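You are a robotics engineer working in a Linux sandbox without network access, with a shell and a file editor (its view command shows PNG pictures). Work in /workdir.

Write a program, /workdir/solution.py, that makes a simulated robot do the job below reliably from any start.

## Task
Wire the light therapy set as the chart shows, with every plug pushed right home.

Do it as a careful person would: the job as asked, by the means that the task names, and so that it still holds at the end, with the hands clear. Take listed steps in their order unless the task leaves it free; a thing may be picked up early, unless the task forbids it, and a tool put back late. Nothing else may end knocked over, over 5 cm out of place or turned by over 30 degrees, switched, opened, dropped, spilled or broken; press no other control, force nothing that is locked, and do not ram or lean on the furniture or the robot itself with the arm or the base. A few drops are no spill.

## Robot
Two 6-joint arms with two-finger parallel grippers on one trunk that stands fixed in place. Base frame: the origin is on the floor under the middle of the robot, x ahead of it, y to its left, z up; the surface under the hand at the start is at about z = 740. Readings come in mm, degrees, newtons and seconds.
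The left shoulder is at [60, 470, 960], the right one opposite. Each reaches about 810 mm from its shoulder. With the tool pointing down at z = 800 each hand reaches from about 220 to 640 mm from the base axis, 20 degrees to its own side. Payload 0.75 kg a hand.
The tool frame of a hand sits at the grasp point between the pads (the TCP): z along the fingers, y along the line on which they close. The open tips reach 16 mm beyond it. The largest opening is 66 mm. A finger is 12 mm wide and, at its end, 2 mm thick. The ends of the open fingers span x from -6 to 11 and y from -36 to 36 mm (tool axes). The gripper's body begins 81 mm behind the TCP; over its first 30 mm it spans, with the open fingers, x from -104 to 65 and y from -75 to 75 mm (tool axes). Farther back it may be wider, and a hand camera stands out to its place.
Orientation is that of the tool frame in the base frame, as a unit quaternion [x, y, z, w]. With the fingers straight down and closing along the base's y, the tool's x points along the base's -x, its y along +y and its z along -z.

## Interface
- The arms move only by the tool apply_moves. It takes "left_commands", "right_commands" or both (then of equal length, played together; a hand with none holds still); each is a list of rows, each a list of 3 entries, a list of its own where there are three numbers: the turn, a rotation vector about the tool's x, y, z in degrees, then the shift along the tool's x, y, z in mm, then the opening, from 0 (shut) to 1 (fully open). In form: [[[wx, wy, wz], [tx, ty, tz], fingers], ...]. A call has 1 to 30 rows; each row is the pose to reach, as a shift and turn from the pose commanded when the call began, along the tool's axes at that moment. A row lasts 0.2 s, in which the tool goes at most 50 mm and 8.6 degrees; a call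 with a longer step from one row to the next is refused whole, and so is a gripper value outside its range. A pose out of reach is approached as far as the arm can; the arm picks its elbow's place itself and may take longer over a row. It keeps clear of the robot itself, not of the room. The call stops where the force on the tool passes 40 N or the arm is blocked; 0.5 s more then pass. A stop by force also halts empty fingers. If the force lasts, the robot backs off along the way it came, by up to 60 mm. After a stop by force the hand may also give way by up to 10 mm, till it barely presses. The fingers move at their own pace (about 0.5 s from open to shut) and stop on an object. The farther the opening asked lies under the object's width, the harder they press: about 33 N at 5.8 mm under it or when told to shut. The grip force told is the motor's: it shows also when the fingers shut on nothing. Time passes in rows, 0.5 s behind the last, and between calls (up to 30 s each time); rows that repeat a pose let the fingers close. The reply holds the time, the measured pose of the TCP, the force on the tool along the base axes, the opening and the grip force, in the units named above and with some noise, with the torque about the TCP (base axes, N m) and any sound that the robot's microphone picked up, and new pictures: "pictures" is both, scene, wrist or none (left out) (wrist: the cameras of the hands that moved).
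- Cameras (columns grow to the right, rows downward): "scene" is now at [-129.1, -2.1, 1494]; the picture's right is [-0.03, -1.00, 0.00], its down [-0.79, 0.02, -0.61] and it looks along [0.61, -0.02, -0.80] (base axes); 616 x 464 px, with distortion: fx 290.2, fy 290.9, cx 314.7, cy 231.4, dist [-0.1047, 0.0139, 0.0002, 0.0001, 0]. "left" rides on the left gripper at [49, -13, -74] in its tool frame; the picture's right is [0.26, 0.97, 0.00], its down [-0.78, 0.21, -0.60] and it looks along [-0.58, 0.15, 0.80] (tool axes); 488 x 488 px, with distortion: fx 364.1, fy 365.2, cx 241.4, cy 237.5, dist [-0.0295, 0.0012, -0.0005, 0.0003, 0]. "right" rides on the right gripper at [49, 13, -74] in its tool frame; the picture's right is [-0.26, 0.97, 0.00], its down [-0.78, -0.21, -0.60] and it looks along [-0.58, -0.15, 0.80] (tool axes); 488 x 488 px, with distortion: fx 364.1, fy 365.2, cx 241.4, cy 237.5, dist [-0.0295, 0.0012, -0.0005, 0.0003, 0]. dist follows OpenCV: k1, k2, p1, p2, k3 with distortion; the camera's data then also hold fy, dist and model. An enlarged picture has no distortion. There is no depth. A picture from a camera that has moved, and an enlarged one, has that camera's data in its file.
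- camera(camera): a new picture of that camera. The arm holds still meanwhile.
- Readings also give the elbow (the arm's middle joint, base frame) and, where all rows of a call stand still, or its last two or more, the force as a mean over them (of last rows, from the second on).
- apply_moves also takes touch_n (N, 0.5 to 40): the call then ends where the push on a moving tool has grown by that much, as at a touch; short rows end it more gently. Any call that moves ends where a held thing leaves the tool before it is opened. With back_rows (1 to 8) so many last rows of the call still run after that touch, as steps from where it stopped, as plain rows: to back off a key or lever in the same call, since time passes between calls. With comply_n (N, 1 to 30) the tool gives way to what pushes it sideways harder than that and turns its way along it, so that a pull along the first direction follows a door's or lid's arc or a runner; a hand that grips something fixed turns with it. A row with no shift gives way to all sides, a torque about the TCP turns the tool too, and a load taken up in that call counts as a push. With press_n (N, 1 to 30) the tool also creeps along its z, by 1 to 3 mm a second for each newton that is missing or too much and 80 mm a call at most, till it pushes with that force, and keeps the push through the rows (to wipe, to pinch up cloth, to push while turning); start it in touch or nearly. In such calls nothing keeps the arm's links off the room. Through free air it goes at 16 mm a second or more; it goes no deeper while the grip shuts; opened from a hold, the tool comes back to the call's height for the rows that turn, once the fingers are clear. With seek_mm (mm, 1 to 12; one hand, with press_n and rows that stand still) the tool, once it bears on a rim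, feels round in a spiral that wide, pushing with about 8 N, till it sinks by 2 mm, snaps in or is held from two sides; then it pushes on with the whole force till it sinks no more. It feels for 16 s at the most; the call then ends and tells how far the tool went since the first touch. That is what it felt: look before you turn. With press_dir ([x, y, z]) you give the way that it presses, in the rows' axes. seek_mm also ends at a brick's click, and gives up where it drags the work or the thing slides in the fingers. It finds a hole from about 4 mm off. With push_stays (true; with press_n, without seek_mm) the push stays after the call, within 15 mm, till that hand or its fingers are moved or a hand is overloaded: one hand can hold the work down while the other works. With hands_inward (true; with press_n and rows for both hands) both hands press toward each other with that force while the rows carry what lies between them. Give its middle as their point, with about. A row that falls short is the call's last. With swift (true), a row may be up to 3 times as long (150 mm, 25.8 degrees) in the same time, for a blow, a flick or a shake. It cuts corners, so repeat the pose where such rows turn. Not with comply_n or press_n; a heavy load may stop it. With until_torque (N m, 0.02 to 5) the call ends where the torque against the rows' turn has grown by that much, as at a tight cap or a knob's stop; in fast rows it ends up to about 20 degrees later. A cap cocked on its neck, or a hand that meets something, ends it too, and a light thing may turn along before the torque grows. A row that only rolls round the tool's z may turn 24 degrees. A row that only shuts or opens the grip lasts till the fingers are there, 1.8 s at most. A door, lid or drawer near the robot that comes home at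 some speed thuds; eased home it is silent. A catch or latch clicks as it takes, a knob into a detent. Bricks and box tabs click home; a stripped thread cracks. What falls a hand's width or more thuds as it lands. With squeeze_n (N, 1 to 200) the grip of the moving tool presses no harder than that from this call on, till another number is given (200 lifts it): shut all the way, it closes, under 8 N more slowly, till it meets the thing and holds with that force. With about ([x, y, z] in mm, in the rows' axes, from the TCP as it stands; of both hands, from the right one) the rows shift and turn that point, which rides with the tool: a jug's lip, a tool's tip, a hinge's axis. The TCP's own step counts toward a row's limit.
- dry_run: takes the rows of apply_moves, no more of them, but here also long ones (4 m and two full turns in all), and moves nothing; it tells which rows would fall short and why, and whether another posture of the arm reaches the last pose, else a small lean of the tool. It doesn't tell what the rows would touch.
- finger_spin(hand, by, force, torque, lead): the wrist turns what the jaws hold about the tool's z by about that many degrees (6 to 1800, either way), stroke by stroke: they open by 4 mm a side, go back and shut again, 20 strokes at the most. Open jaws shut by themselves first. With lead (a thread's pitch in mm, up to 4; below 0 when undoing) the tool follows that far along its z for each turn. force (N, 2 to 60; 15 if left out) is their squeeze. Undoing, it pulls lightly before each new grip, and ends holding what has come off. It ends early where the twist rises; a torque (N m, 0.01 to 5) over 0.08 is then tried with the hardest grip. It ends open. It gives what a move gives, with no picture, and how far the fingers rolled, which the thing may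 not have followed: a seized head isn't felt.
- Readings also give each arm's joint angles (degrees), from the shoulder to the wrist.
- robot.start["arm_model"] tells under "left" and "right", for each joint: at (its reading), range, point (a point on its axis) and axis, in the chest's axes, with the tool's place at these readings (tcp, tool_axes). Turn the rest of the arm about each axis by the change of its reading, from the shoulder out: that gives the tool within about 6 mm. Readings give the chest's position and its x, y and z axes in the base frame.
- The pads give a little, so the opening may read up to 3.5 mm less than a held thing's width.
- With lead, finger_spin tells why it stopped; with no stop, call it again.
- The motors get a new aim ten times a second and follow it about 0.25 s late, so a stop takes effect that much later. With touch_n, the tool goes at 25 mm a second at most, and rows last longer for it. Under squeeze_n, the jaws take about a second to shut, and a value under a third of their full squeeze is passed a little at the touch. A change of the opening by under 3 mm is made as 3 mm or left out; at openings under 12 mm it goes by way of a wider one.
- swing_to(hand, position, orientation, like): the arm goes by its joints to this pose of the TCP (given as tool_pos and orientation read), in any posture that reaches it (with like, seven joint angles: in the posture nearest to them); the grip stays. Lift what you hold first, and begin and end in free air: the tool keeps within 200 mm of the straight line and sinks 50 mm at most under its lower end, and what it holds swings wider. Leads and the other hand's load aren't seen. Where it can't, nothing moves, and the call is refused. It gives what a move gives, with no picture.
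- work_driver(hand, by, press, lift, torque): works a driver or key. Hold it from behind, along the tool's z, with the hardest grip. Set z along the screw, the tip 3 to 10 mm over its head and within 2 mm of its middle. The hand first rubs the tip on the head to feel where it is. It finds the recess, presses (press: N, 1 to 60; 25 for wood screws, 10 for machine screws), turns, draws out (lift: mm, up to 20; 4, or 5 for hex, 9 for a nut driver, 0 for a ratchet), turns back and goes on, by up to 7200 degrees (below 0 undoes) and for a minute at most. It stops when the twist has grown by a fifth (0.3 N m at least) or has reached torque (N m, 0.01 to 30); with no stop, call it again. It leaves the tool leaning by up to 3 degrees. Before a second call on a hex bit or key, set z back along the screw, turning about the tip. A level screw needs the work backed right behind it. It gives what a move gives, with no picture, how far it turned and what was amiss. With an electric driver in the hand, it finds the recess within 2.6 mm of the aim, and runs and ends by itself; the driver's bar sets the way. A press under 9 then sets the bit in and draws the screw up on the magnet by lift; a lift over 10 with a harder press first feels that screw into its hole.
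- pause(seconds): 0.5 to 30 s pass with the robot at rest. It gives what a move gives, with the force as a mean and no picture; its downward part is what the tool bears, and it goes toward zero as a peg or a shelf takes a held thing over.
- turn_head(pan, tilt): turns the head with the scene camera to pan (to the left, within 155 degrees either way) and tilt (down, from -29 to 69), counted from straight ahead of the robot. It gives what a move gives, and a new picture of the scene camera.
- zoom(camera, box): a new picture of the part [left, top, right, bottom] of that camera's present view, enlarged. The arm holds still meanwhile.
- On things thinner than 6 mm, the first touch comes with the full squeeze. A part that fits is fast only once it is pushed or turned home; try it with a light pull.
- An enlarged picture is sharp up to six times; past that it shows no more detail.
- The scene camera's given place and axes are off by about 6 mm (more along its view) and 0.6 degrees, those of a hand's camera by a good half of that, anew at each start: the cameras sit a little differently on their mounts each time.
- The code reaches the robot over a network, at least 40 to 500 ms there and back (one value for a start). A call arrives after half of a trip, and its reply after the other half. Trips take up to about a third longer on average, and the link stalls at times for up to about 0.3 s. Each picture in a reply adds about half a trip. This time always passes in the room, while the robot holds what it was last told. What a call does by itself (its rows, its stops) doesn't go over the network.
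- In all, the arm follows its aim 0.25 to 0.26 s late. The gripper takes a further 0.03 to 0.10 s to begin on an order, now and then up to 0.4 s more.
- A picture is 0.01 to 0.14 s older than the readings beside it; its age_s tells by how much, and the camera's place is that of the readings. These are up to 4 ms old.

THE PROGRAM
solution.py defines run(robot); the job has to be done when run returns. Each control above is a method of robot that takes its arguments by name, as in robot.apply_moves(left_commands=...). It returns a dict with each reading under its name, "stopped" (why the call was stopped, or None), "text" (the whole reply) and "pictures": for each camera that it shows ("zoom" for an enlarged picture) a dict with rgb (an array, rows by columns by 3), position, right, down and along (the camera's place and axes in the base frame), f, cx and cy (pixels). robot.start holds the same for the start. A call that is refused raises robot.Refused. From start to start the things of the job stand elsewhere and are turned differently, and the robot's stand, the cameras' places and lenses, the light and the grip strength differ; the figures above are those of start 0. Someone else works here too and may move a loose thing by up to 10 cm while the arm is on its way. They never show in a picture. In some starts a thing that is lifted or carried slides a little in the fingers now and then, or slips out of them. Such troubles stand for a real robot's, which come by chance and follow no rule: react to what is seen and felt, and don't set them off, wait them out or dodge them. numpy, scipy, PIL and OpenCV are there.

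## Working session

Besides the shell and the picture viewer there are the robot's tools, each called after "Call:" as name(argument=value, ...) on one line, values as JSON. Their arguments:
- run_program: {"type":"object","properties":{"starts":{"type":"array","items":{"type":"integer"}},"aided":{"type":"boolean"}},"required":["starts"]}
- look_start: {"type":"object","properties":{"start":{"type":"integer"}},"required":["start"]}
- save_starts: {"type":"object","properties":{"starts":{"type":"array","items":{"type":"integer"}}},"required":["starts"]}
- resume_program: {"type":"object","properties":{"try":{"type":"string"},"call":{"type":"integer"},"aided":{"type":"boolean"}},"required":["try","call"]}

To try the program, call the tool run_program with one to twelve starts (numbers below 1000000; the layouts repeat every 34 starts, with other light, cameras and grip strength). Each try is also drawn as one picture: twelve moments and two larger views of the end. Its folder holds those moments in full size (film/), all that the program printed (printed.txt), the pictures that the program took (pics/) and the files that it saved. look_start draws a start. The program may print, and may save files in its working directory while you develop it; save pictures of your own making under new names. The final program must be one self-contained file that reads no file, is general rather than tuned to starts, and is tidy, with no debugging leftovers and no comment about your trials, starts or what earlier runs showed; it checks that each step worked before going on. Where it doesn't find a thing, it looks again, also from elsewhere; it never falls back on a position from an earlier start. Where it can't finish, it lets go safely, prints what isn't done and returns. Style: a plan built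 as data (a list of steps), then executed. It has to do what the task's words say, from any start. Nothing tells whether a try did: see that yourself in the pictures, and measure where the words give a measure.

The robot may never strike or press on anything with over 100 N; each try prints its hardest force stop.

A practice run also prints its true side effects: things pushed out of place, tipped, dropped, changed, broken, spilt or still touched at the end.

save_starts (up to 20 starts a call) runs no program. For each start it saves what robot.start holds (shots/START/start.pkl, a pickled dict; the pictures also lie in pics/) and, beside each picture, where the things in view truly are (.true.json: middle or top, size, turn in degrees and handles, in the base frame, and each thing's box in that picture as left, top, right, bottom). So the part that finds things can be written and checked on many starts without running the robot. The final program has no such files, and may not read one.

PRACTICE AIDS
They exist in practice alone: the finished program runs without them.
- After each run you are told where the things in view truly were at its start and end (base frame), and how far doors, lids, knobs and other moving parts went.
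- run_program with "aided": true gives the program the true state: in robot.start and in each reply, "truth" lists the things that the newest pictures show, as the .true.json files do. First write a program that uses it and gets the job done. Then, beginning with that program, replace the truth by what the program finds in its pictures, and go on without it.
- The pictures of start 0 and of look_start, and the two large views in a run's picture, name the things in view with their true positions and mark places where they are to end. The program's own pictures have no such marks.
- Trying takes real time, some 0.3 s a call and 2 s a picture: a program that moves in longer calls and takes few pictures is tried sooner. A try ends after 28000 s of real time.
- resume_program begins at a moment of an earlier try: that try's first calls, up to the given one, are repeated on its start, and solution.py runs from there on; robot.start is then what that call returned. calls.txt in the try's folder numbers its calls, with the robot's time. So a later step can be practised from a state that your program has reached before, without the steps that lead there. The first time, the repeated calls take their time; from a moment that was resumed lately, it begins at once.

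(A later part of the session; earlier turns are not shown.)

```bash
cd /workdir && for s in 12 1 26; do echo "== $s"; grep "STEP\|RESULT\|SETBACK\|ferry\|^way" runs/016_start$s/trace.txt | cut -c1-170 | sed 's/light cont/C/; s/ plug//g'; done
```

```text
== 12
STEP ('controller', 'black') 47
way 1.52 ['left', 30, 0] [374.02  38.37 756.5 ] -89.91 least 1.52
RESULT controller black True 0.84 [('black', [515, 78, 770]), ('C', [590, 0, 782])]
STEP ('power pack', 'black') 82
way 2.89 ['left', 10, -8] [429.65  24.93 756.5 ] -89.38 least 2.82
RESULT power pack black True 0.69 [('black', [502, 357, 770]), ('power pack', [563, 379, 771])]
STEP ('controller', 'blue') 118
way 5.13 ['right', 35, 16] [377.76 -53.61 756.5 ] 90.57 least 2.47
RESULT controller blue True -0.22 [('blue', [526, 26, 770]), ('C', [590, 0, 782])]
STEP ('blue panel', 'blue') 158
way inf ['left', 25, 8] [473.25 -41.77 756.5 ] 31.3 least 1.07
ferry right [473.25 -41.77 756.5 ] 31.3 30 [390.   80.  756.5] 30.0
STEP ('blue panel', 'blue') 177
way 3.64 ['left', 25, 8] [406.79 110.37 756.5 ] 79.1 least 1.07
RESULT blue panel blue True -0.75 [('blue', [515, 203, 770]), ('blue light', [560, 218, 813])]
STEP ('controller', 'yellow') 217
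way 3.01 ['right', 35, 8] [301.35 -49.83 756.5 ] 90.76 least 2.66
RESULT controller yellow True 0.33 [('yellow plu', [517, -26, 770]), ('C', [590, 0, 782])]
STEP ('timer', 'yellow') 251
way 2.19 ['right', 15, 24] [412.26  28.36 756.5 ] 92.05 least 1.78
RESULT timer yellow True 0.83 [('yellow plu', [529, -339, 770]), ('session ti', [585, -336, 782])]
STEP ('controller', 'red') 285
way inf ['right', 25, -8] [291.56  36.96 756.5 ] -89.54 least 1.72
ferry left [291.56  36.96 756.5 ] -89.54 20 [315.  -20.  756.5] 0.0
STEP ('controller', 'red') 303
way 3.91 ['right', 30, -8] [304.8  -26.81 756.5 ] -49.13 least 1.72
RESULT controller red True 0.05 [('red', [526, -78, 770]), ('C', [590, 0, 782])]
STEP ('red panel', 'red') 345
way inf ['right', 25, -8] [342.48  65.73 756.5 ] -68.98 least 1.41
ferry left [342.48  65.73 756.5 ] -68.98 10 [315.    0.  756.5] 0.0
STEP ('red panel', 'red') 363
way 1.41 ['right', 30, -16] [324.99  19.92 756.5 ] 19.86 least 1.41
RESULT red panel red True -0.09 [('red', [519, -213, 770]), ('red light ', [567, -214, 813])]
== 1
STEP ('controller', 'black') 49
way 1.79 ['left', 35, 0] [379.98  54.98 756.5 ] -89.75 least 1.79
RESULT controller black True 0.43 [('black', [515, 78, 770]), ('C', [590, 0, 782])]
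STEP ('power pack', 'black') 84
way 1.28 ['left', 15, 0] [466.94  28.   756.5 ] -61.39 least 1.26
RESULT power pack black True 0.47 [('black', [503, 366, 771]), ('power pack', [566, 378, 771])]
STEP ('controller', 'blue') 118
way 5.14 ['right', 35, 16] [385.01 -36.15 756.5 ] 90.62 least 2.82
RESULT controller blue True 0.8 [('blue', [525, 26, 770]), ('C', [590, 0, 782])]
STEP ('blue panel', 'blue') 160
way inf ['left', 25, 8] [479.26 -22.43 756.5 ] 31.02 least 1.51
ferry right [479.26 -22.43 756.5 ] 31.02 30 [405.   80.  756.5] 30.0
STEP ('blue panel', 'blue') 179
way 3.96 ['left', 25, 8] [410.45  97.98 756.5 ] 71.02 least 1.51
RESULT blue panel blue True -0.47 [('blue', [518, 215, 770]), ('blue light', [565, 209, 813])]
STEP ('controller', 'yellow') 221
way 2.4 ['right', 20, 16] [323.33 -12.51 756.5 ] 92.8 least 2.4
RESULT controller yellow True 0.73 [('yellow plu', [517, -26, 769]), ('C', [590, 0, 782])]
STEP ('timer', 'yellow') 257
way 2.68 ['right', 15, 8] [384.6   41.63 756.5 ] 101.19 least 2.17
RESULT timer yellow True 1.41 [('yellow plu', [541, -342, 770]), ('session ti', [597, -350, 782])]
STEP ('controller', 'red') 292
way inf ['right', 15, 0] [296.3   68.21 756.5 ] -89.68 least 1.2
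ferry left [296.3   68.21 756.5 ] -89.68 20 [330.  -80.  756.5] -60.0
STEP ('controller', 'red') 310
way 1.2 ['right', 20, 8] [332.74 -79.88 756.5 ] -59.41 least 1.2
RESULT controller red True 0.97 [('red', [525, -78, 770]), ('C', [590, 0, 782])]
STEP ('red panel', 'red') 352
way 5.65 ['right', 45, 0] [369.52 175.08 756.5 ] 40.41 least 1.27
RESULT red panel red True -0.86 [('red', [550, -192, 770]), ('red light ', [596, -204, 813])]
== 26
STEP ('controller', 'black') 47
way 0.81 ['left', 25, 0] [383.25  94.49 756.5 ] -90.91 least 0.81
RESULT controller black True -1.62 [('black', [498, 118, 770]), ('black', [473, 107, 749]), ('C', [577, 43, 782])]
STEP ('power pack', 'black') 79
way 4.21 ['left', 15, -24] [264.07 183.53 756.5 ] 100.23 least 2.0
SETBACK no black lies there
STEP ('power pack', 'black') 86
way inf ['left', 10, -16] [445.69  96.69 756.5 ] 162.03 least 2.0
SETBACK no hand can bring a black within reach
STEP ('power pack', 'black') 90
way inf ['left', 10, -16] [480.96  86.61 756.5 ] -8.71 least 2.0
SETBACK no hand can bring a black within reach
STEP ('power pack', 'black') 92
way inf ['left', 10, -16] [481.    86.49 756.5 ] -8.52 least 2.0
SETBACK no hand can bring a black within reach
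STEP ('power pack', 'black') 94
way inf ['left', 10, -16] [480.95  86.54 756.5 ] -8.56 least 2.0
SETBACK no hand can bring a black within reach
STEP ('power pack', 'black') 96
way inf ['left', 10, -16] [445.46  89.42 756.5 ] -179.69 least 2.0
ferry left [445.46  89.42 756.5 ] -179.69 -10 [390.   60.  756.5] -90.0
SETBACK no black lies there
STEP ('controller', 'blue') 101
way inf ['left', 10, -8] [380.01   2.87 756.5 ] 89.58 least 1.29
ferry right [380.01   2.87 756.5 ] 89.58 20 [345.   40.  756.5] 30.0
STEP ('controller', 'blue') 120
way 1.55 ['left', 15, -16] [329.98  46.02 756.5 ] 51.46 least 1.29
RESULT controller blue True 0.23 [('blue', [511, 66, 770]), ('C', [577, 43, 782])]
STEP ('blue panel', 'blue') 160
way inf ['left', 25, 0] [480.12 -20.38 756.5 ] 10.43 least 2.12
ferry right [480.12 -20.38 756.5 ] 10.43 30 [405.    0.  756.5] 0.0
STEP ('blue panel', 'blue') 178
way 3.45 ['left', 25, 0] [426.34 -33.52 756.5 ] 0.96 least 2.12
RESULT blue panel blue True -0.92 [('blue', [555, 250, 770]), ('blue light', [599, 268, 813])]
STEP ('controller', 'yellow') 220
way 2.83 ['right', 20, 24] [303.44   1.57 756.5 ] 83.24 least 2.7
RESULT controller yellow True 0.73 [('yellow plu', [505, 14, 770]), ('C', [577, 43, 782])]
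STEP ('timer', 'yellow') 260
way 4.4 ['right', 15, 32] [361.85  67.65 756.5 ] 108.56 least 3.03
RESULT timer yellow True 0.88 [('yellow plu', [529, -305, 770]), ('session ti', [583, -316, 782])]
STEP ('controller', 'red') 298
way inf ['right', 25, 0] [315.06 121.3  756.5 ] -80.27 least 2.07
ferry left [315.06 121.3  756.5 ] -80.27 10 [330.  -20.  756.5] 0.0
STEP ('controller', 'red') 316
way 2.33 ['right', 30, 0] [331.17 -38.08 756.5 ] -37.7 least 2.07
RESULT controller red True 0.2 [('red', [516, -38, 770]), ('C', [577, 43, 782])]
STEP ('red panel', 'red') 359
way inf ['right', 25, -8] [378.16  93.25 756.5 ] -38.79 least 1.12
ferry left [378.16  93.25 756.5 ] -38.79 10 [330.    0.  756.5] 0.0
SETBACK the red has moved
STEP ('red panel', 'red') 366
way 1.93 ['right', 30, -8] [392.22  93.82 756.5 ] 28.53 least 1.12
RESULT red panel red True -1.47 [('red', [522, -167, 770]), ('red light ', [568, -177, 813])]
```

```bash
cd /workdir && wc -l src/*.py dev/trace.py && ls runs | tail
```

```text
   92 src/a_geom.py
  185 src/b_arm.py
   60 src/c_view.py
  110 src/d_fit.py
  141 src/e_things.py
  505 src/f_job.py
   27 dev/trace.py
 1120 total
009_start46
010_start12
011_start12
012_start12
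013_start12
014_start12
015_start12
016_start1
016_start12
016_start26
```

```bash
cd /workdir && cat src/a_geom.py src/b_arm.py
```

```text
import math

import cv2
import numpy as np
from scipy.optimize import least_squares
from scipy.spatial.transform import Rotation

# ---------------------------------------------------------------- geometry

UP = np.array([0.0, 0.0, 1.0])


def unit(v):
    v = np.asarray(v, float)
    return v / (np.linalg.norm(v, axis=-1, keepdims=True) + 1e-12)


def norm(v):
    return float(np.linalg.norm(v))


def turn(degrees):
    """Rotation matrix of a rotation vector."""
    return cv2.Rodrigues(np.radians(np.asarray(degrees, float)))[0]


def turn_of(matrix):
    return np.degrees(Rotation.from_matrix(matrix).as_rotvec())


def wrap(degrees):
    return (degrees + 180.0) % 360.0 - 180.0


def heading(v):
    return math.degrees(math.atan2(v[1], v[0]))


class Pose:
    """A rigid frame: rotation R and origin p."""

    def __init__(self, R=None, p=(0, 0, 0)):
        self.R = np.eye(3) if R is None else np.asarray(R, float)
        self.p = np.asarray(p, float)

    @staticmethod
    def level(p, yaw):
        return Pose(turn([0, 0, yaw]), p)

    @staticmethod
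    def small(x):
        """The frame with shift x[:3] and rotation vector x[3:]."""
        return Pose(turn(x[3:]), x[:3])

    def __mul__(self, other):
        return Pose(self.R @ other.R, self.R @ other.p + self.p)

    def __call__(self, points):
        return np.asarray(points, float) @ self.R.T + self.p

    def inverse(self):
        return Pose(self.R.T, -self.R.T @ self.p)

    def vector(self):
        return np.r_[self.p, turn_of(self.R)]

    def moved(self, shift):
        """Shifted along the base axes."""
        return Pose(self.R, self.p + shift)

    def ahead(self, x, y=0.0, z=0.0):
        """Shifted along its own axes."""
        return Pose(self.R, self([x, y, z]))

    def toward(self, other, part):
        return Pose(self.R @ turn(turn_of(self.R.T @ other.R) * part), self.p + (other.p - self.p) * part)

    @property
    def yaw(self):
        return heading(self.R[:, 0])


def steps_between(start, goal, shift, degrees):
    return max(1, math.ceil(norm(goal.p - start.p) / shift), math.ceil(norm(turn_of(start.R.T @ goal.R)) / degrees))


def hand_frame(pitch, roll=0.0):
    """Tool axes in a frame whose x is the way a plug points: fingers down, swung forward by
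    pitch and rolled about the plug, with the camera behind."""
    return Pose(turn([roll, 0, 0]) @ turn([0, -pitch, 0]) @ np.diag([-1.0, 1.0, -1.0]))


# ---------------------------------------------------------------- arms

SIDE = {"left": 1, "right": -1}
UPPER_ARM, FOREARM, HAND = np.array([60.0, 0.0, 300.0]), 300.0, 200.0
FULL_OPENING = 66.0
JOINT_STIFFNESS = np.array([1.3, 4.6, 4.0, 0.7, 0.9, 0.4])  # N m a degree
JOINT_SAG = np.array([0, 2.9, 1.8, 6.0, 2.0, 0])  # degrees for each metre of the hand's lever
JOINT_FRICTION = np.array([0.3, 0, 0.45, 0.17, 0.17, 0.3])  # degrees by which a moving joint trails its aim
LOAD_FRICTION = np.array([0, 1.5, 0, 0, 0, 0])  # the same, for each metre of the hand's lever
FINGER = np.array([(-6, 0, 16), (6, 0, 16), (-6, 2, 16), (6, 2, 16),
                   (-23, 6, -55), (23, 6, -55), (-6, 20, -55), (22, 30, -55)], float)
PALM = np.array([(x, y, z) for x in np.linspace(-104, 65, 8) for y in np.linspace(-75, 75, 7) for z in (-81, -111)]
                + [(68, y, -62) for y in (-35, 35)])


def fingers(opening):
    """The corners of the finger on the tool's +y side, and of the other."""
    return [(FINGER + [0, opening / 2, 0]) * [1, side, 1] for side in (1, -1)]


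def shoulder(side):
    return np.array([60.0, 470.0 * side, 960.0])


def forward(side, q):
    R = turn([0, 0, -side * q[0]]) @ turn([0, q[1], 0])
    p = shoulder(side) + R @ UPPER_ARM
    R = R @ turn([0, q[2], 0])
    p = p + R[:, 2] * FOREARM
    R = R @ turn([0, 0, -side * q[3]]) @ turn([0, q[4], 0])
    return Pose(R @ turn([0, 0, -side * q[5]]), p + R[:, 2] * HAND)


def inverse(side, pose):
    """Joint angles for a tool pose, with the elbow up and the wrist bent down."""
    w = pose.p - pose.R[:, 2] * HAND - shoulder(side)
    upper, crank = norm(UPPER_ARM), math.atan2(UPPER_ARM[0], UPPER_ARM[2])
    bend = math.acos(np.clip((w @ w - upper ** 2 - FOREARM ** 2) / (2 * upper * FOREARM), -1, 1))
    lean = math.atan2(math.hypot(w[0], w[1]), w[2])
    lean -= math.atan2(FOREARM * math.sin(bend), upper + FOREARM * math.cos(bend))
    arm = np.array([-side * heading(w), math.degrees(lean - crank), math.degrees(bend + crank)])
    M = (turn([0, 0, heading(w)]) @ turn([0, arm[1] + arm[2], 0])).T @ pose.R
    wrist = np.array([-side * heading(M[:, 2]), math.degrees(math.acos(np.clip(M[2, 2], -1, 1))),
                      -side * heading([-M[2, 0], M[2, 1]])])
    return np.r_[arm, wrist]


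class Setback(Exception):
    """A step went wrong; it may be tried again."""


class Link:
    """The robot, with its latest readings and what it has heard."""

    def __init__(self, robot):
        self.robot, self.last, self.snaps = robot, robot.start, 0

    def call(self, name, **arguments):
        reply = getattr(self.robot, name)(**arguments)
        record(name, arguments, reply)
        if "left_tool_pos" in reply:
            self.last = reply
        self.snaps += sum("snap" in line for line in reply["text"].splitlines() if line.startswith("heard"))
        return reply


class Arm:
    """One arm: its calibrated kinematics, and moves that allow for its soft joints and their friction."""

    def __init__(self, link, name):
        self.link, self.name, self.side = link, name, SIDE[name]
        self.offsets, self.mount = np.zeros(6), np.zeros(6)
        self.bias, self.friction = np.zeros(6), JOINT_FRICTION.copy()
        self.aim, self.aim_known, self.opening = self.joints(), False, FULL_OPENING
        self.wide = View(link.last["pictures"][name])
        self.lens = self.reading().inverse() * self.wide.camera

    def value(self, key):
        return self.link.last[f"{self.name}_{key}"]

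    def reading(self):
        return Pose(Rotation.from_quat(self.value("orientation")).as_matrix(), self.value("tool_pos"))

    def joints(self):
        return inverse(self.side, self.reading())

    def pose(self):
        """Where the tool truly is."""
        return forward(self.side, self.joints() + self.offsets)

    def solve(self, pose):
        """The joint readings at which the tool truly has this pose."""
        return inverse(self.side, pose) - self.offsets

    def strain(self, pose):
        """How awkward a pose is: 0 for an easy one, infinite where the arm can't work in it."""
        q = self.solve(pose)
        room = np.array([67 - q[1], q[2] - 22, 150 - abs(q[3]), q[4] - 11, 122 - q[4], 170 - abs(q[5])])
        return math.inf if room.min() < 0 else float(np.sum((np.maximum(18 - room, 0) / 9) ** 2))

    def look(self, points=None, least=150):
        """A picture from the hand's camera, enlarged round some points if they are given."""
        if points is None:
            picture = self.link.call("camera", camera=self.name)["pictures"][self.name]
        else:
            self.wide.camera = self.pose() * Pose.small(self.mount) * self.lens
            picture = self.link.call("zoom", camera=self.name, box=self.wide.box_round(points, least))["pictures"]["zoom"]
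        return self.view(picture)

    def view(self, picture):
        view = View(picture)
        view.joints = inverse(self.side, view.camera * self.lens.inverse())
        view.tool = forward(self.side, view.joints + self.offsets)
        view.camera = view.tool * Pose.small(self.mount) * self.lens
        return view

    def hide_fingers(self, view, both=True):
        """Mark what the fingers cover; the one on the camera's side always counts."""
        near, far = fingers(self.value("width") + (1.5 if self.opening == 0 else 0))[::-self.side]
        for finger in (near, far) if both else (near,):
            view.hide(view.tool(finger))
        return view

    def send(self, aims):
        """Play joint aims as rows, with rows put in between where a step is too long."""
        poses, rows = [forward(self.side, self.aim)], []
        for q in aims:
            start, goal = poses[-1], forward(self.side, q)
            count = steps_between(start, goal, 45, 8)
            poses += [start.toward(goal, k / count) for k in range(1, count + 1)]
        for first in range(0, len(poses) - 1, 30):
            steps = [(poses[first].inverse() * pose).vector() for pose in poses[first + 1:first + 31]]
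            rows = [[step[3:].tolist(), step[:3].tolist(), self.opening / FULL_OPENING] for step in steps]
            stopped = self.link.call("apply_moves", **{f"{self.name}_commands": rows})["stopped"]
            if stopped:
                self.aim, self.aim_known = self.joints(), False
                raise Setback(f"the {self.name} arm was stopped: {stopped}")
        self.aim = aims[-1]

    def levers(self, q, point):
        """How far (m) a point that rides with the tool moves for a radian of each joint."""
        local = forward(self.side, q + self.offsets).inverse()(point)
        shifts = [forward(self.side, q + self.offsets + d)(local) - point for d in np.eye(6) * 0.01]
        return np.array(shifts) / 1000 / math.radians(0.01)

    def follow(self, poses, push=None, learn=True):
        """Go through the poses, each joint's aim leading it by its sag and friction. Push is a force
        and the point at which it is to act. In free air, what is left of the miss corrects the leads."""
        q, aims, way = self.joints(), [], np.zeros(6)
        for pose in poses:
            goal, lever = self.solve(pose), self.levers(self.solve(pose), pose([0, 0, -100]))[:, 2]
            way = np.clip(way + (goal - q) / 0.08, -1, 1)
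            aims.append(goal + JOINT_SAG * lever + self.bias + way * (self.friction + LOAD_FRICTION * abs(lever)))
            if push is not None:
                aims[-1] += self.levers(goal, push[1]) @ push[0] / JOINT_STIFFNESS
            q = goal
        self.send(aims + aims[-1:])
        trace("      leads", _N[0], self.name, int(learn and push is None), *q, *way, *lever, *(self.aim - self.joints()), *self.bias, *self.friction)
        if learn and push is None:
            miss = np.clip(q - self.joints(), -0.6, 0.6)
            self.bias += 0.25 * miss
            self.friction += 0.15 * miss * way

    def swing(self, pose):
        """Go by the joints to a pose, after which the aim is known exactly."""
        aim = self.solve(pose)
        reading = forward(self.side, aim)
        self.link.call("swing_to", hand=self.name, position=reading.p.tolist(), like=list(self.value("joint angles")),
                       orientation=Rotation.from_matrix(reading.R).as_quat().tolist())
        self.aim, self.aim_known = aim, True

    def line(self, goal, step):
        """Poses along the straight line to a goal; the hand turns as evenly moving joints turn it."""
        start, q, end = self.pose(), self.joints(), self.solve(goal)
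        count = max(steps_between(start, goal, step, 6), math.ceil(abs(end - q).max() / 8))
        return [Pose(forward(self.side, q + (end - q) * part + self.offsets).R, start.p + (goal.p - start.p) * part)
                for part in np.arange(1, count + 1) / count]

    def go(self, goal, step=30.0, **options):
        self.follow(self.line(goal, step), **options)

    def grip(self, opening):
        self.opening = opening
        self.send([self.aim] * 3)
```

```bash
cd /workdir && cat src/c_view.py src/d_fit.py
```

```text
# ---------------------------------------------------------------- pictures and edge models

class View:
    """A picture with its camera."""

    def __init__(self, picture):
        self.image = picture["rgb"].astype(np.float32)
        u, _, vt = np.linalg.svd(np.array([picture["right"], picture["down"], picture["along"]], float).T)
        self.camera = Pose(u @ vt, picture["position"])
        self.f = np.array([picture["f"], picture.get("fy", picture["f"])])
        self.centre = np.array([picture["cx"], picture["cy"]])
        self.dist = np.array(picture.get("dist", np.zeros(5)), float)
        self.size = np.array(self.image.shape[1::-1])
        self.hidden = np.zeros(self.image.shape[:2], np.uint8)

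    def project(self, points):
        local = (np.asarray(points, float) - self.camera.p) @ self.camera.R
        x = local[..., :2] / np.maximum(local[..., 2:], 1e-3)
        r2 = np.minimum((x * x).sum(-1, keepdims=True), 3.0)
        k1, k2, p1, p2 = self.dist[:4]
        x = x * (1 + k1 * r2 + k2 * r2 * r2 + 2 * (x @ [p2, p1])[..., None]) + r2 * [p2, p1]
        return x * self.f + self.centre

    def ray(self, pixels):
        pixels = np.asarray(pixels, float)
        x = ((pixels - self.centre) / self.f).reshape(-1, 1, 2)
        x = cv2.undistortPoints(x, np.eye(3), self.dist).reshape(-1, 2)
        return unit(np.c_[x, np.ones(len(x))] @ self.camera.R.T).reshape(pixels.shape[:-1] + (3,))

    def on_level(self, pixels, z):
        ray = self.ray(pixels)
        return self.camera.p + ray * ((z - self.camera.p[2]) / np.minimum(ray[..., 2:], -1e-3))

    def shows(self, pixels, margin=2):
        return ((pixels > margin) & (pixels < self.size - 1 - margin)).all(-1)

    def hide(self, points, margin=2):
        """Mark what a convex body covers."""
        hull = cv2.convexHull(np.clip(self.project(points), -1e4, 1e4).astype(np.int32))
        cv2.fillConvexPoly(self.hidden, hull, 1)
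        cv2.polylines(self.hidden, [hull], True, 1, 2 * margin + 1)

    def open_at(self, pixels):
        u, v = np.moveaxis(np.clip(np.round(pixels), 0, self.size - 1).astype(int), -1, 0)
        return self.shows(pixels) & (self.hidden[v, u] == 0)

    def box_round(self, points, least):
        """A box of the picture's own shape, at least so many pixels wide, that holds these points."""
        pixels = self.project(points)
        low, high = pixels.min(0), pixels.max(0)
        half = self.size / 2 * min(1.0, max(least / self.size[0], *((high - low) / self.size)))
        middle = np.clip((low + high) / 2, half, self.size - half)
        return np.round(np.r_[middle - half, middle + half]).astype(int).tolist()

    def sample(self, pixels, image=None):
        pixels = pixels.astype(np.float32)
        return cv2.remap(self.image if image is None else image, pixels[..., 0], pixels[..., 1],
                         cv2.INTER_LINEAR, borderMode=cv2.BORDER_REPLICATE)



# A model is a list of (points, colour): a convex shape, and the way the colour
# changes from inside its outline to outside (all zeros: it may change any way).

def ring(x, radius, sides=32):
    angle = np.arange(sides) * 2 * np.pi / sides
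    return np.c_[np.full(sides, float(x)), radius * np.cos(angle), radius * np.sin(angle)]


def lathe(profile, sides):
    return np.vstack([ring(x, radius, sides) for x, radius in profile])


def plate(half_width, low, high):
    """An upright rectangle from the point low = (x, z) to high."""
    return np.array([[x, y, z] for x, z in (low, high) for y in (-half_width, half_width)], float)


def casing(depth, width, height, feet=3.0, radius=4.5):
    """A box with rounded edges, from the foot of its front face's middle."""
    ways = unit([w for w in np.ndindex(3, 3, 3) if any(w)])
    core = np.array([depth, width, height - feet]) / 2 - radius
    corners = [(core + ways * radius) * (np.array(s) * 2 - 1) for s in np.ndindex(2, 2, 2)]
    return np.vstack(corners) + [depth / 2, 0, (height + feet) / 2]


def outline(view, model, pose, spacing=3.0, solid=False):
    """Points along the model's outlines: in its own frame, in the picture, and the outward
    direction and colour change at each. The shapes of a solid hide each other's outlines."""
    parts, hulls = [], []
    for points, colour in model:
        pixels = np.clip(view.project(pose(points)), -1e4, 1e4)
        order = cv2.convexHull(pixels.astype(np.float32), returnPoints=False)[:, 0]
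        order = np.append(order, order[0])
        length = np.r_[0, np.cumsum(np.linalg.norm(np.diff(pixels[order], axis=0), axis=1) + 1e-6)]
        count = int(np.clip(length[-1] / spacing, 8, 300))
        at = (np.arange(count) + 0.5) * length[-1] / count
        here = np.array([np.interp(at, length, points[order, k]) for k in range(3)]).T
        along = unit(np.diff(points[order], axis=0))[np.searchsorted(length, at) - 1]
        seen = view.project(pose(here))
        tangent = unit(view.project(pose(here + 0.1 * along)) - seen)
        parts.append(np.c_[here, seen, tangent[:, 1], -tangent[:, 0], np.tile(unit(colour), (count, 1)),
                           np.full(count, len(parts))])
        hulls.append(pixels[order].astype(np.float32))
    rows = np.vstack(parts)
    if solid:
        rows = rows[[all(k == row[10] or cv2.pointPolygonTest(hull, tuple(row[3:5]), True) < -2
                         for k, hull in enumerate(hulls)) for row in rows]]
    return rows[:, :3], rows[:, 3:5], rows[:, 5:7], rows[:, 7:10], rows[:, 10].astype(int)


def nearest_edges(view, pixels, outward, colours, reach):
    """How far out the picture's edge lies from each outline point, and how clear it is (0 to 1)."""
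    steps = np.arange(-reach - 2, reach + 2.1, 0.5)
    strip = view.sample(pixels[:, None] + steps[None, :, None] * outward[:, None])
    strip = cv2.GaussianBlur(strip, (0, 1), 1.5)
    change = strip[:, 2:] - strip[:, :-2]
    change = np.where(colours.any(1)[:, None], (change * colours[:, None]).sum(2), np.linalg.norm(change, axis=2))
    steps, rows = steps[1:-1], np.arange(len(pixels))
    best = (change * np.exp(-0.5 * (steps / reach) ** 2))[:, 1:-1].argmax(1) + 1
    before, peak, after = (change[rows, best + k] for k in (-1, 0, 1))
    offset = steps[best] + 0.5 * np.clip(0.5 * (before - after) / np.minimum(before - 2 * peak + after, -1e-6), -1, 1)
    return offset, np.clip((peak - 3) / 8, 0, 1) * view.open_at(pixels)


class Match:
    """A model fitted to a picture's edges. Sigma is how far each of the pose's six values may stray."""

    def __init__(self, view, model, pose, sigma, reaches=(10, 6, 4, 3, 2, 2), solid=False, prior=None):
        prior, stiffness = prior or pose, np.diag(1 / np.square(sigma))
        for reach in reaches:
            points, pixels, outward, colours, self.shape = outline(view, model, pose, solid=solid)
            offset, clear = nearest_edges(view, pixels, outward, colours, reach)
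            slopes = np.array([((view.project((pose * Pose.small(d))(points)) - pixels) * outward).sum(1) / 0.01
                               for d in np.eye(6) * 0.01]).T
            strayed, step = (prior.inverse() * pose).vector(), np.zeros(6)
            for width in np.geomspace(reach * 1.5, max(0.8, reach / 4), 6):
                weight = 0.2 * clear / (1 + ((offset - slopes @ step) / width) ** 2) ** 2
                self.firmness = slopes.T @ (slopes * weight[:, None])
                step = np.linalg.solve(self.firmness + stiffness, slopes.T @ (weight * offset) - stiffness @ strayed)
            pose = pose * Pose.small(step)
        self.pose, self.pixels, self.miss = pose, pixels, offset - slopes @ step
        self.agree, self.open = clear * np.exp(-0.5 * (self.miss / 0.8) ** 2), view.open_at(pixels)

    def share(self, shape=None):
        """The part of the outline, or of one shape's, that the picture bears out. What is
        hidden doesn't count, so long as a third is in view."""
        chosen = np.ones(len(self.shape), bool) if shape is None else self.shape == shape
        return float(self.agree[chosen].sum()) / max(self.open[chosen].sum(), chosen.sum() / 3, 1)


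def slide(view, model, pose, reach, solid=False):
    """The pose swung round the camera, by up to `reach` pixels, to where the outline fits best."""
    _, pixels, outward, colours, _ = outline(view, model, pose, solid=solid)
    image = cv2.GaussianBlur(view.image, (0, 0), 2.0)
    slopes = np.dstack([cv2.Sobel(image, -1, 1, 0), cv2.Sobel(image, -1, 0, 1)]) / 8
    slopes *= (view.hidden[..., None] == 0) / (np.linalg.norm(slopes, axis=2, keepdims=True) + 5)
    slopes = np.pad(slopes, ((2 * reach,) * 2, (2 * reach,) * 2, (0, 0)))
    score = np.zeros((2 * reach + 1,) * 2, np.float32)
    near = view.shows(pixels, 1 - reach)
    if not near.any():
        return pose
    for (u, v), way, colour in zip(np.round(pixels[near]).astype(int), outward[near], colours[near]):
        window = slopes[v + reach:v + 3 * reach + 1, u + reach:u + 3 * reach + 1]
        score += np.maximum(window @ np.outer(way, colour).ravel().astype(np.float32), 0) ** 2
    row, column = np.unravel_index(score.argmax(), score.shape)
    middle = pixels[near].mean(0)
    swing = turn(np.degrees(np.cross(view.ray(middle), view.ray(middle + [column - reach, row - reach]))))
    return Pose(swing @ pose.R, swing @ (pose.p - view.camera.p) + view.camera.p)
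```

```bash
cd /workdir && cat src/e_things.py
```

```text
# ---------------------------------------------------------------- the things on the table

TABLE, BOARD_TOP = 740.0, 749.0
SOCKET_HEIGHT, DISC_RADIUS, PLUG_RADIUS = 30.0, 10.6, 7.5
PIN_LENGTH = {"black": 10.0, "blue": 30.0, "yellow": 14.0, "red": 30.0}
HOLE_RADIUS = {"black": 3.15, "blue": 3.6, "yellow": 2.15, "red": 3.6}
LIGHTER, DARKER, EITHER = (1, 1, 1), (-1, -1, -1), (0, 0, 0)
TO_WHITE = {"black": LIGHTER, "blue": (1, 0.6, 0), "yellow": (0, 0, 1), "red": (0, 1, 1), "purple": (1, 1.3, 0.4)}
TO_PLAIN = {"black": LIGHTER, "blue": (1, 0, -1), "yellow": (0, -1, 1), "red": (-1, 1, 0)}


def tint(image, colour):
    """How surely (0 to 1) each pixel has this colour."""
    r, g, b = np.moveaxis(image, -1, 0)
    amount, low, high = {
        "red": lambda: ((r - np.maximum(g, b)) / (r + 20), 0.28, 0.45),
        "blue": lambda: ((b - r) / (b + 20), 0.2, 0.4),
        "yellow": lambda: ((np.minimum(r, g) - b) / (r + 20), 0.27, 0.4),
        "purple": lambda: ((np.minimum(r + 10, b - 15) - g) / (b + 20), 0.05, 0.12),
        "black": lambda: (-(r + g + b) / 3 - 3 * np.maximum(g - b - 4, 0), -135, -100),
    }[colour]()
    return np.clip((amount - low) / (high - low), 0, 1).astype(np.float32)


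def plug_model(colour):
    """Body and sleeve of a plug; its frame is at the body's front, with x along the pin."""
    return [(lathe([(0, 6.5), (-1, PLUG_RADIUS), (-27, PLUG_RADIUS), (-28, 6.7)], 16), TO_PLAIN[colour]),
            (lathe([(-28, 4.5), (-38, 3.0)], 24), TO_PLAIN[colour])]


def socket_model(colour):
    """The printed disc, the hole, and the bright rim round it."""
    return [(ring(0, DISC_RADIUS), TO_WHITE[colour]), (ring(0, HOLE_RADIUS[colour]), LIGHTER),
            (ring(0, HOLE_RADIUS[colour] + 0.8), np.negative(TO_WHITE[colour]))]


class Device:
    """A box with sockets; its frame is at the foot of its front face's middle, with x into it.
    The beacon is a colour and a point by which it is first picked out. It keeps the colours
    of the plugs whose pins have entered it, and of those that are home."""

    def __init__(self, name, size, sockets, marks, beacon, shade=DARKER, board=None):
        self.name, self.size, self.sockets, self.beacon = name, size, sockets, beacon
        self.blocks = [(0, size[0], 0, size[1] / 2, size[2])] + ([board] if board else [])
        self.model = [(casing(*size), shade)] + marks
        for colour in sockets:
            self.model += [(points + self.place(colour), change) for points, change in socket_model(colour)]
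        self.pose, self.entered, self.home = None, set(), set()

    def place(self, colour):
        return np.array([0, self.sockets[colour], SOCKET_HEIGHT])

    def socket(self, colour):
        return self.pose.ahead(*self.place(colour))

    def clearance(self, points):
        """How far each point lies from the device and the plugs that are home in it."""
        x, y, z = self.pose.inverse()(points).T
        plugs = [(-38, 0, self.sockets[colour], PLUG_RADIUS, SOCKET_HEIGHT + PLUG_RADIUS) for colour in self.home]
        return np.min([np.max([front - x, x - back, abs(y - middle) - half, z - top], axis=0)
                       for front, back, middle, half, top in self.blocks + plugs], axis=0)


def light_panel(colour):
    diodes = plate(49, (39.5, 65.5), (57.5, 139))
    return Device(f"{colour} panel", (85, 110, 60), {colour: 0}, [(diodes, TO_WHITE[colour])],
                  (colour, diodes.mean(0)), board=(38, 70, 0, 55, 146))


def therapy_set():
    band, display = plate(104.3, (0, 60.2), (0, 79.3)), plate(29.7, (0, 57.8), (0, 77.7))
    devices = [Device("controller", (120, 220, 85), {"black": 78, "blue": 26, "yellow": -26, "red": -78},
                      [(band, TO_WHITE["purple"])], ("purple", band.mean(0))),
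               light_panel("blue"), light_panel("red"),
               Device("timer", (85, 90, 85), {"yellow": 0}, [(display, LIGHTER)], ("yellow", [0, 0, SOCKET_HEIGHT])),
               Device("power pack", (100, 90, 62), {"black": 0}, [], ("black", [45, 0, 40]), shade=LIGHTER)]
    return {device.name: device for device in devices}


def on_table(points):
    x, y = points[..., 0], points[..., 1]
    return (x > 225) & (x < 760) & (abs(y) < 640)


def find_device(views, device, others):
    """The best fit of a device round the patches of its beacon's colour, or None."""
    colour, point = device.beacon
    found = []
    for view in views:
        mask = cv2.morphologyEx((tint(view.image, colour) > 0.5).astype(np.uint8), cv2.MORPH_CLOSE, np.ones((3, 3)))
        size = 13 if colour == "black" else 4
        mask = cv2.morphologyEx(mask, cv2.MORPH_OPEN, np.ones((size, size)))
        _, _, stats, middles = cv2.connectedComponentsWithStats(mask)
        spots = view.on_level(middles[1:], TABLE + point[2]) if len(middles) > 1 else np.zeros((0, 3))
        spots = spots[np.argsort(-stats[1:, cv2.CC_STAT_AREA])]
        spots = [p for p in spots if on_table(p) and all(other.clearance([p])[0] > 10 for other in others)]
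        for spot in spots[:6]:
            for yaw in range(-48, 49, 16):
                pose = slide(view, device.model, Pose.level(spot, yaw).ahead(*np.negative(point)), 12)
                found.append((Match(view, device.model, settle_on_table(view, pose), ON_TABLE, (8, 5, 3)), view))
    matches = [Match(view, device.model, match.pose, ON_TABLE, (3, 2, 2)) for match, view in
               sorted(found, key=lambda pair: -pair[0].share())[:4]]
    return max(matches, key=lambda match: match.share(), default=None)


ON_TABLE = (15, 15, 0.01, 0.01, 0.01, 10)


def settle_on_table(view, pose):
    """The level pose on the table that looks the same from this camera."""
    return Pose.level(view.on_level(view.project(pose.p), TABLE), pose.yaw)


def plug_pattern(yaw, cell):
    """Weights that pick out a plug's body and sleeve, with nothing of its colour beside or before it."""
    steps = np.arange(-round(30 / cell), round(30 / cell) + 1) * cell
    x, y = np.moveaxis(np.dstack(np.meshgrid(steps, steps, indexing="ij")) @ turn([0, 0, yaw])[:2, :2], -1, 0)
    x, y = x - 14, abs(y)
    zones = [((x > -27) & (x < -1) & (y < 6), 0.75), ((x > -42) & (x < -30) & (y < 2.2), 0.25),
             ((x > -27) & (x < -1) & (y > 10.5) & (y < 15), -0.7), ((x > 4) & (x < 11) & (y < 7), -0.3),
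             ((x > -42) & (x < -34) & (y > 6) & (y < 11), -0.2)]
    return sum(zone * weight / zone.sum() for zone, weight in zones).astype(np.float32)


def spot_plugs(view, colour, middle, extent, cell=1.5):
    """Rough poses of the plugs of one colour that lie about the middle, likeliest first."""
    level = BOARD_TOP + PLUG_RADIUS
    xs, ys = (np.arange(m - e, m + e, cell) for m, e in zip(middle[:2], extent))
    grid = np.dstack([*np.meshgrid(xs, ys, indexing="ij"), np.full((len(xs), len(ys)), level)])
    pixels = view.project(grid)
    chart = view.sample(pixels, tint(view.image, colour)) * view.shows(pixels)
    yaws = np.arange(0, 360, 10)
    scores = np.array([cv2.filter2D(chart, -1, plug_pattern(yaw, cell)) for yaw in yaws])
    best, poses = scores.max(0) * on_table(grid), []
    while best.max() > 0.5 and len(poses) < 8:
        i, j = np.unravel_index(best.argmax(), best.shape)
        poses.append((float(best[i, j]), Pose.level(grid[i, j], yaws[scores[:, i, j].argmax()]).ahead(14)))
        cv2.circle(best, (int(j), int(i)), int(16 / cell), 0, -1)
    return poses
```

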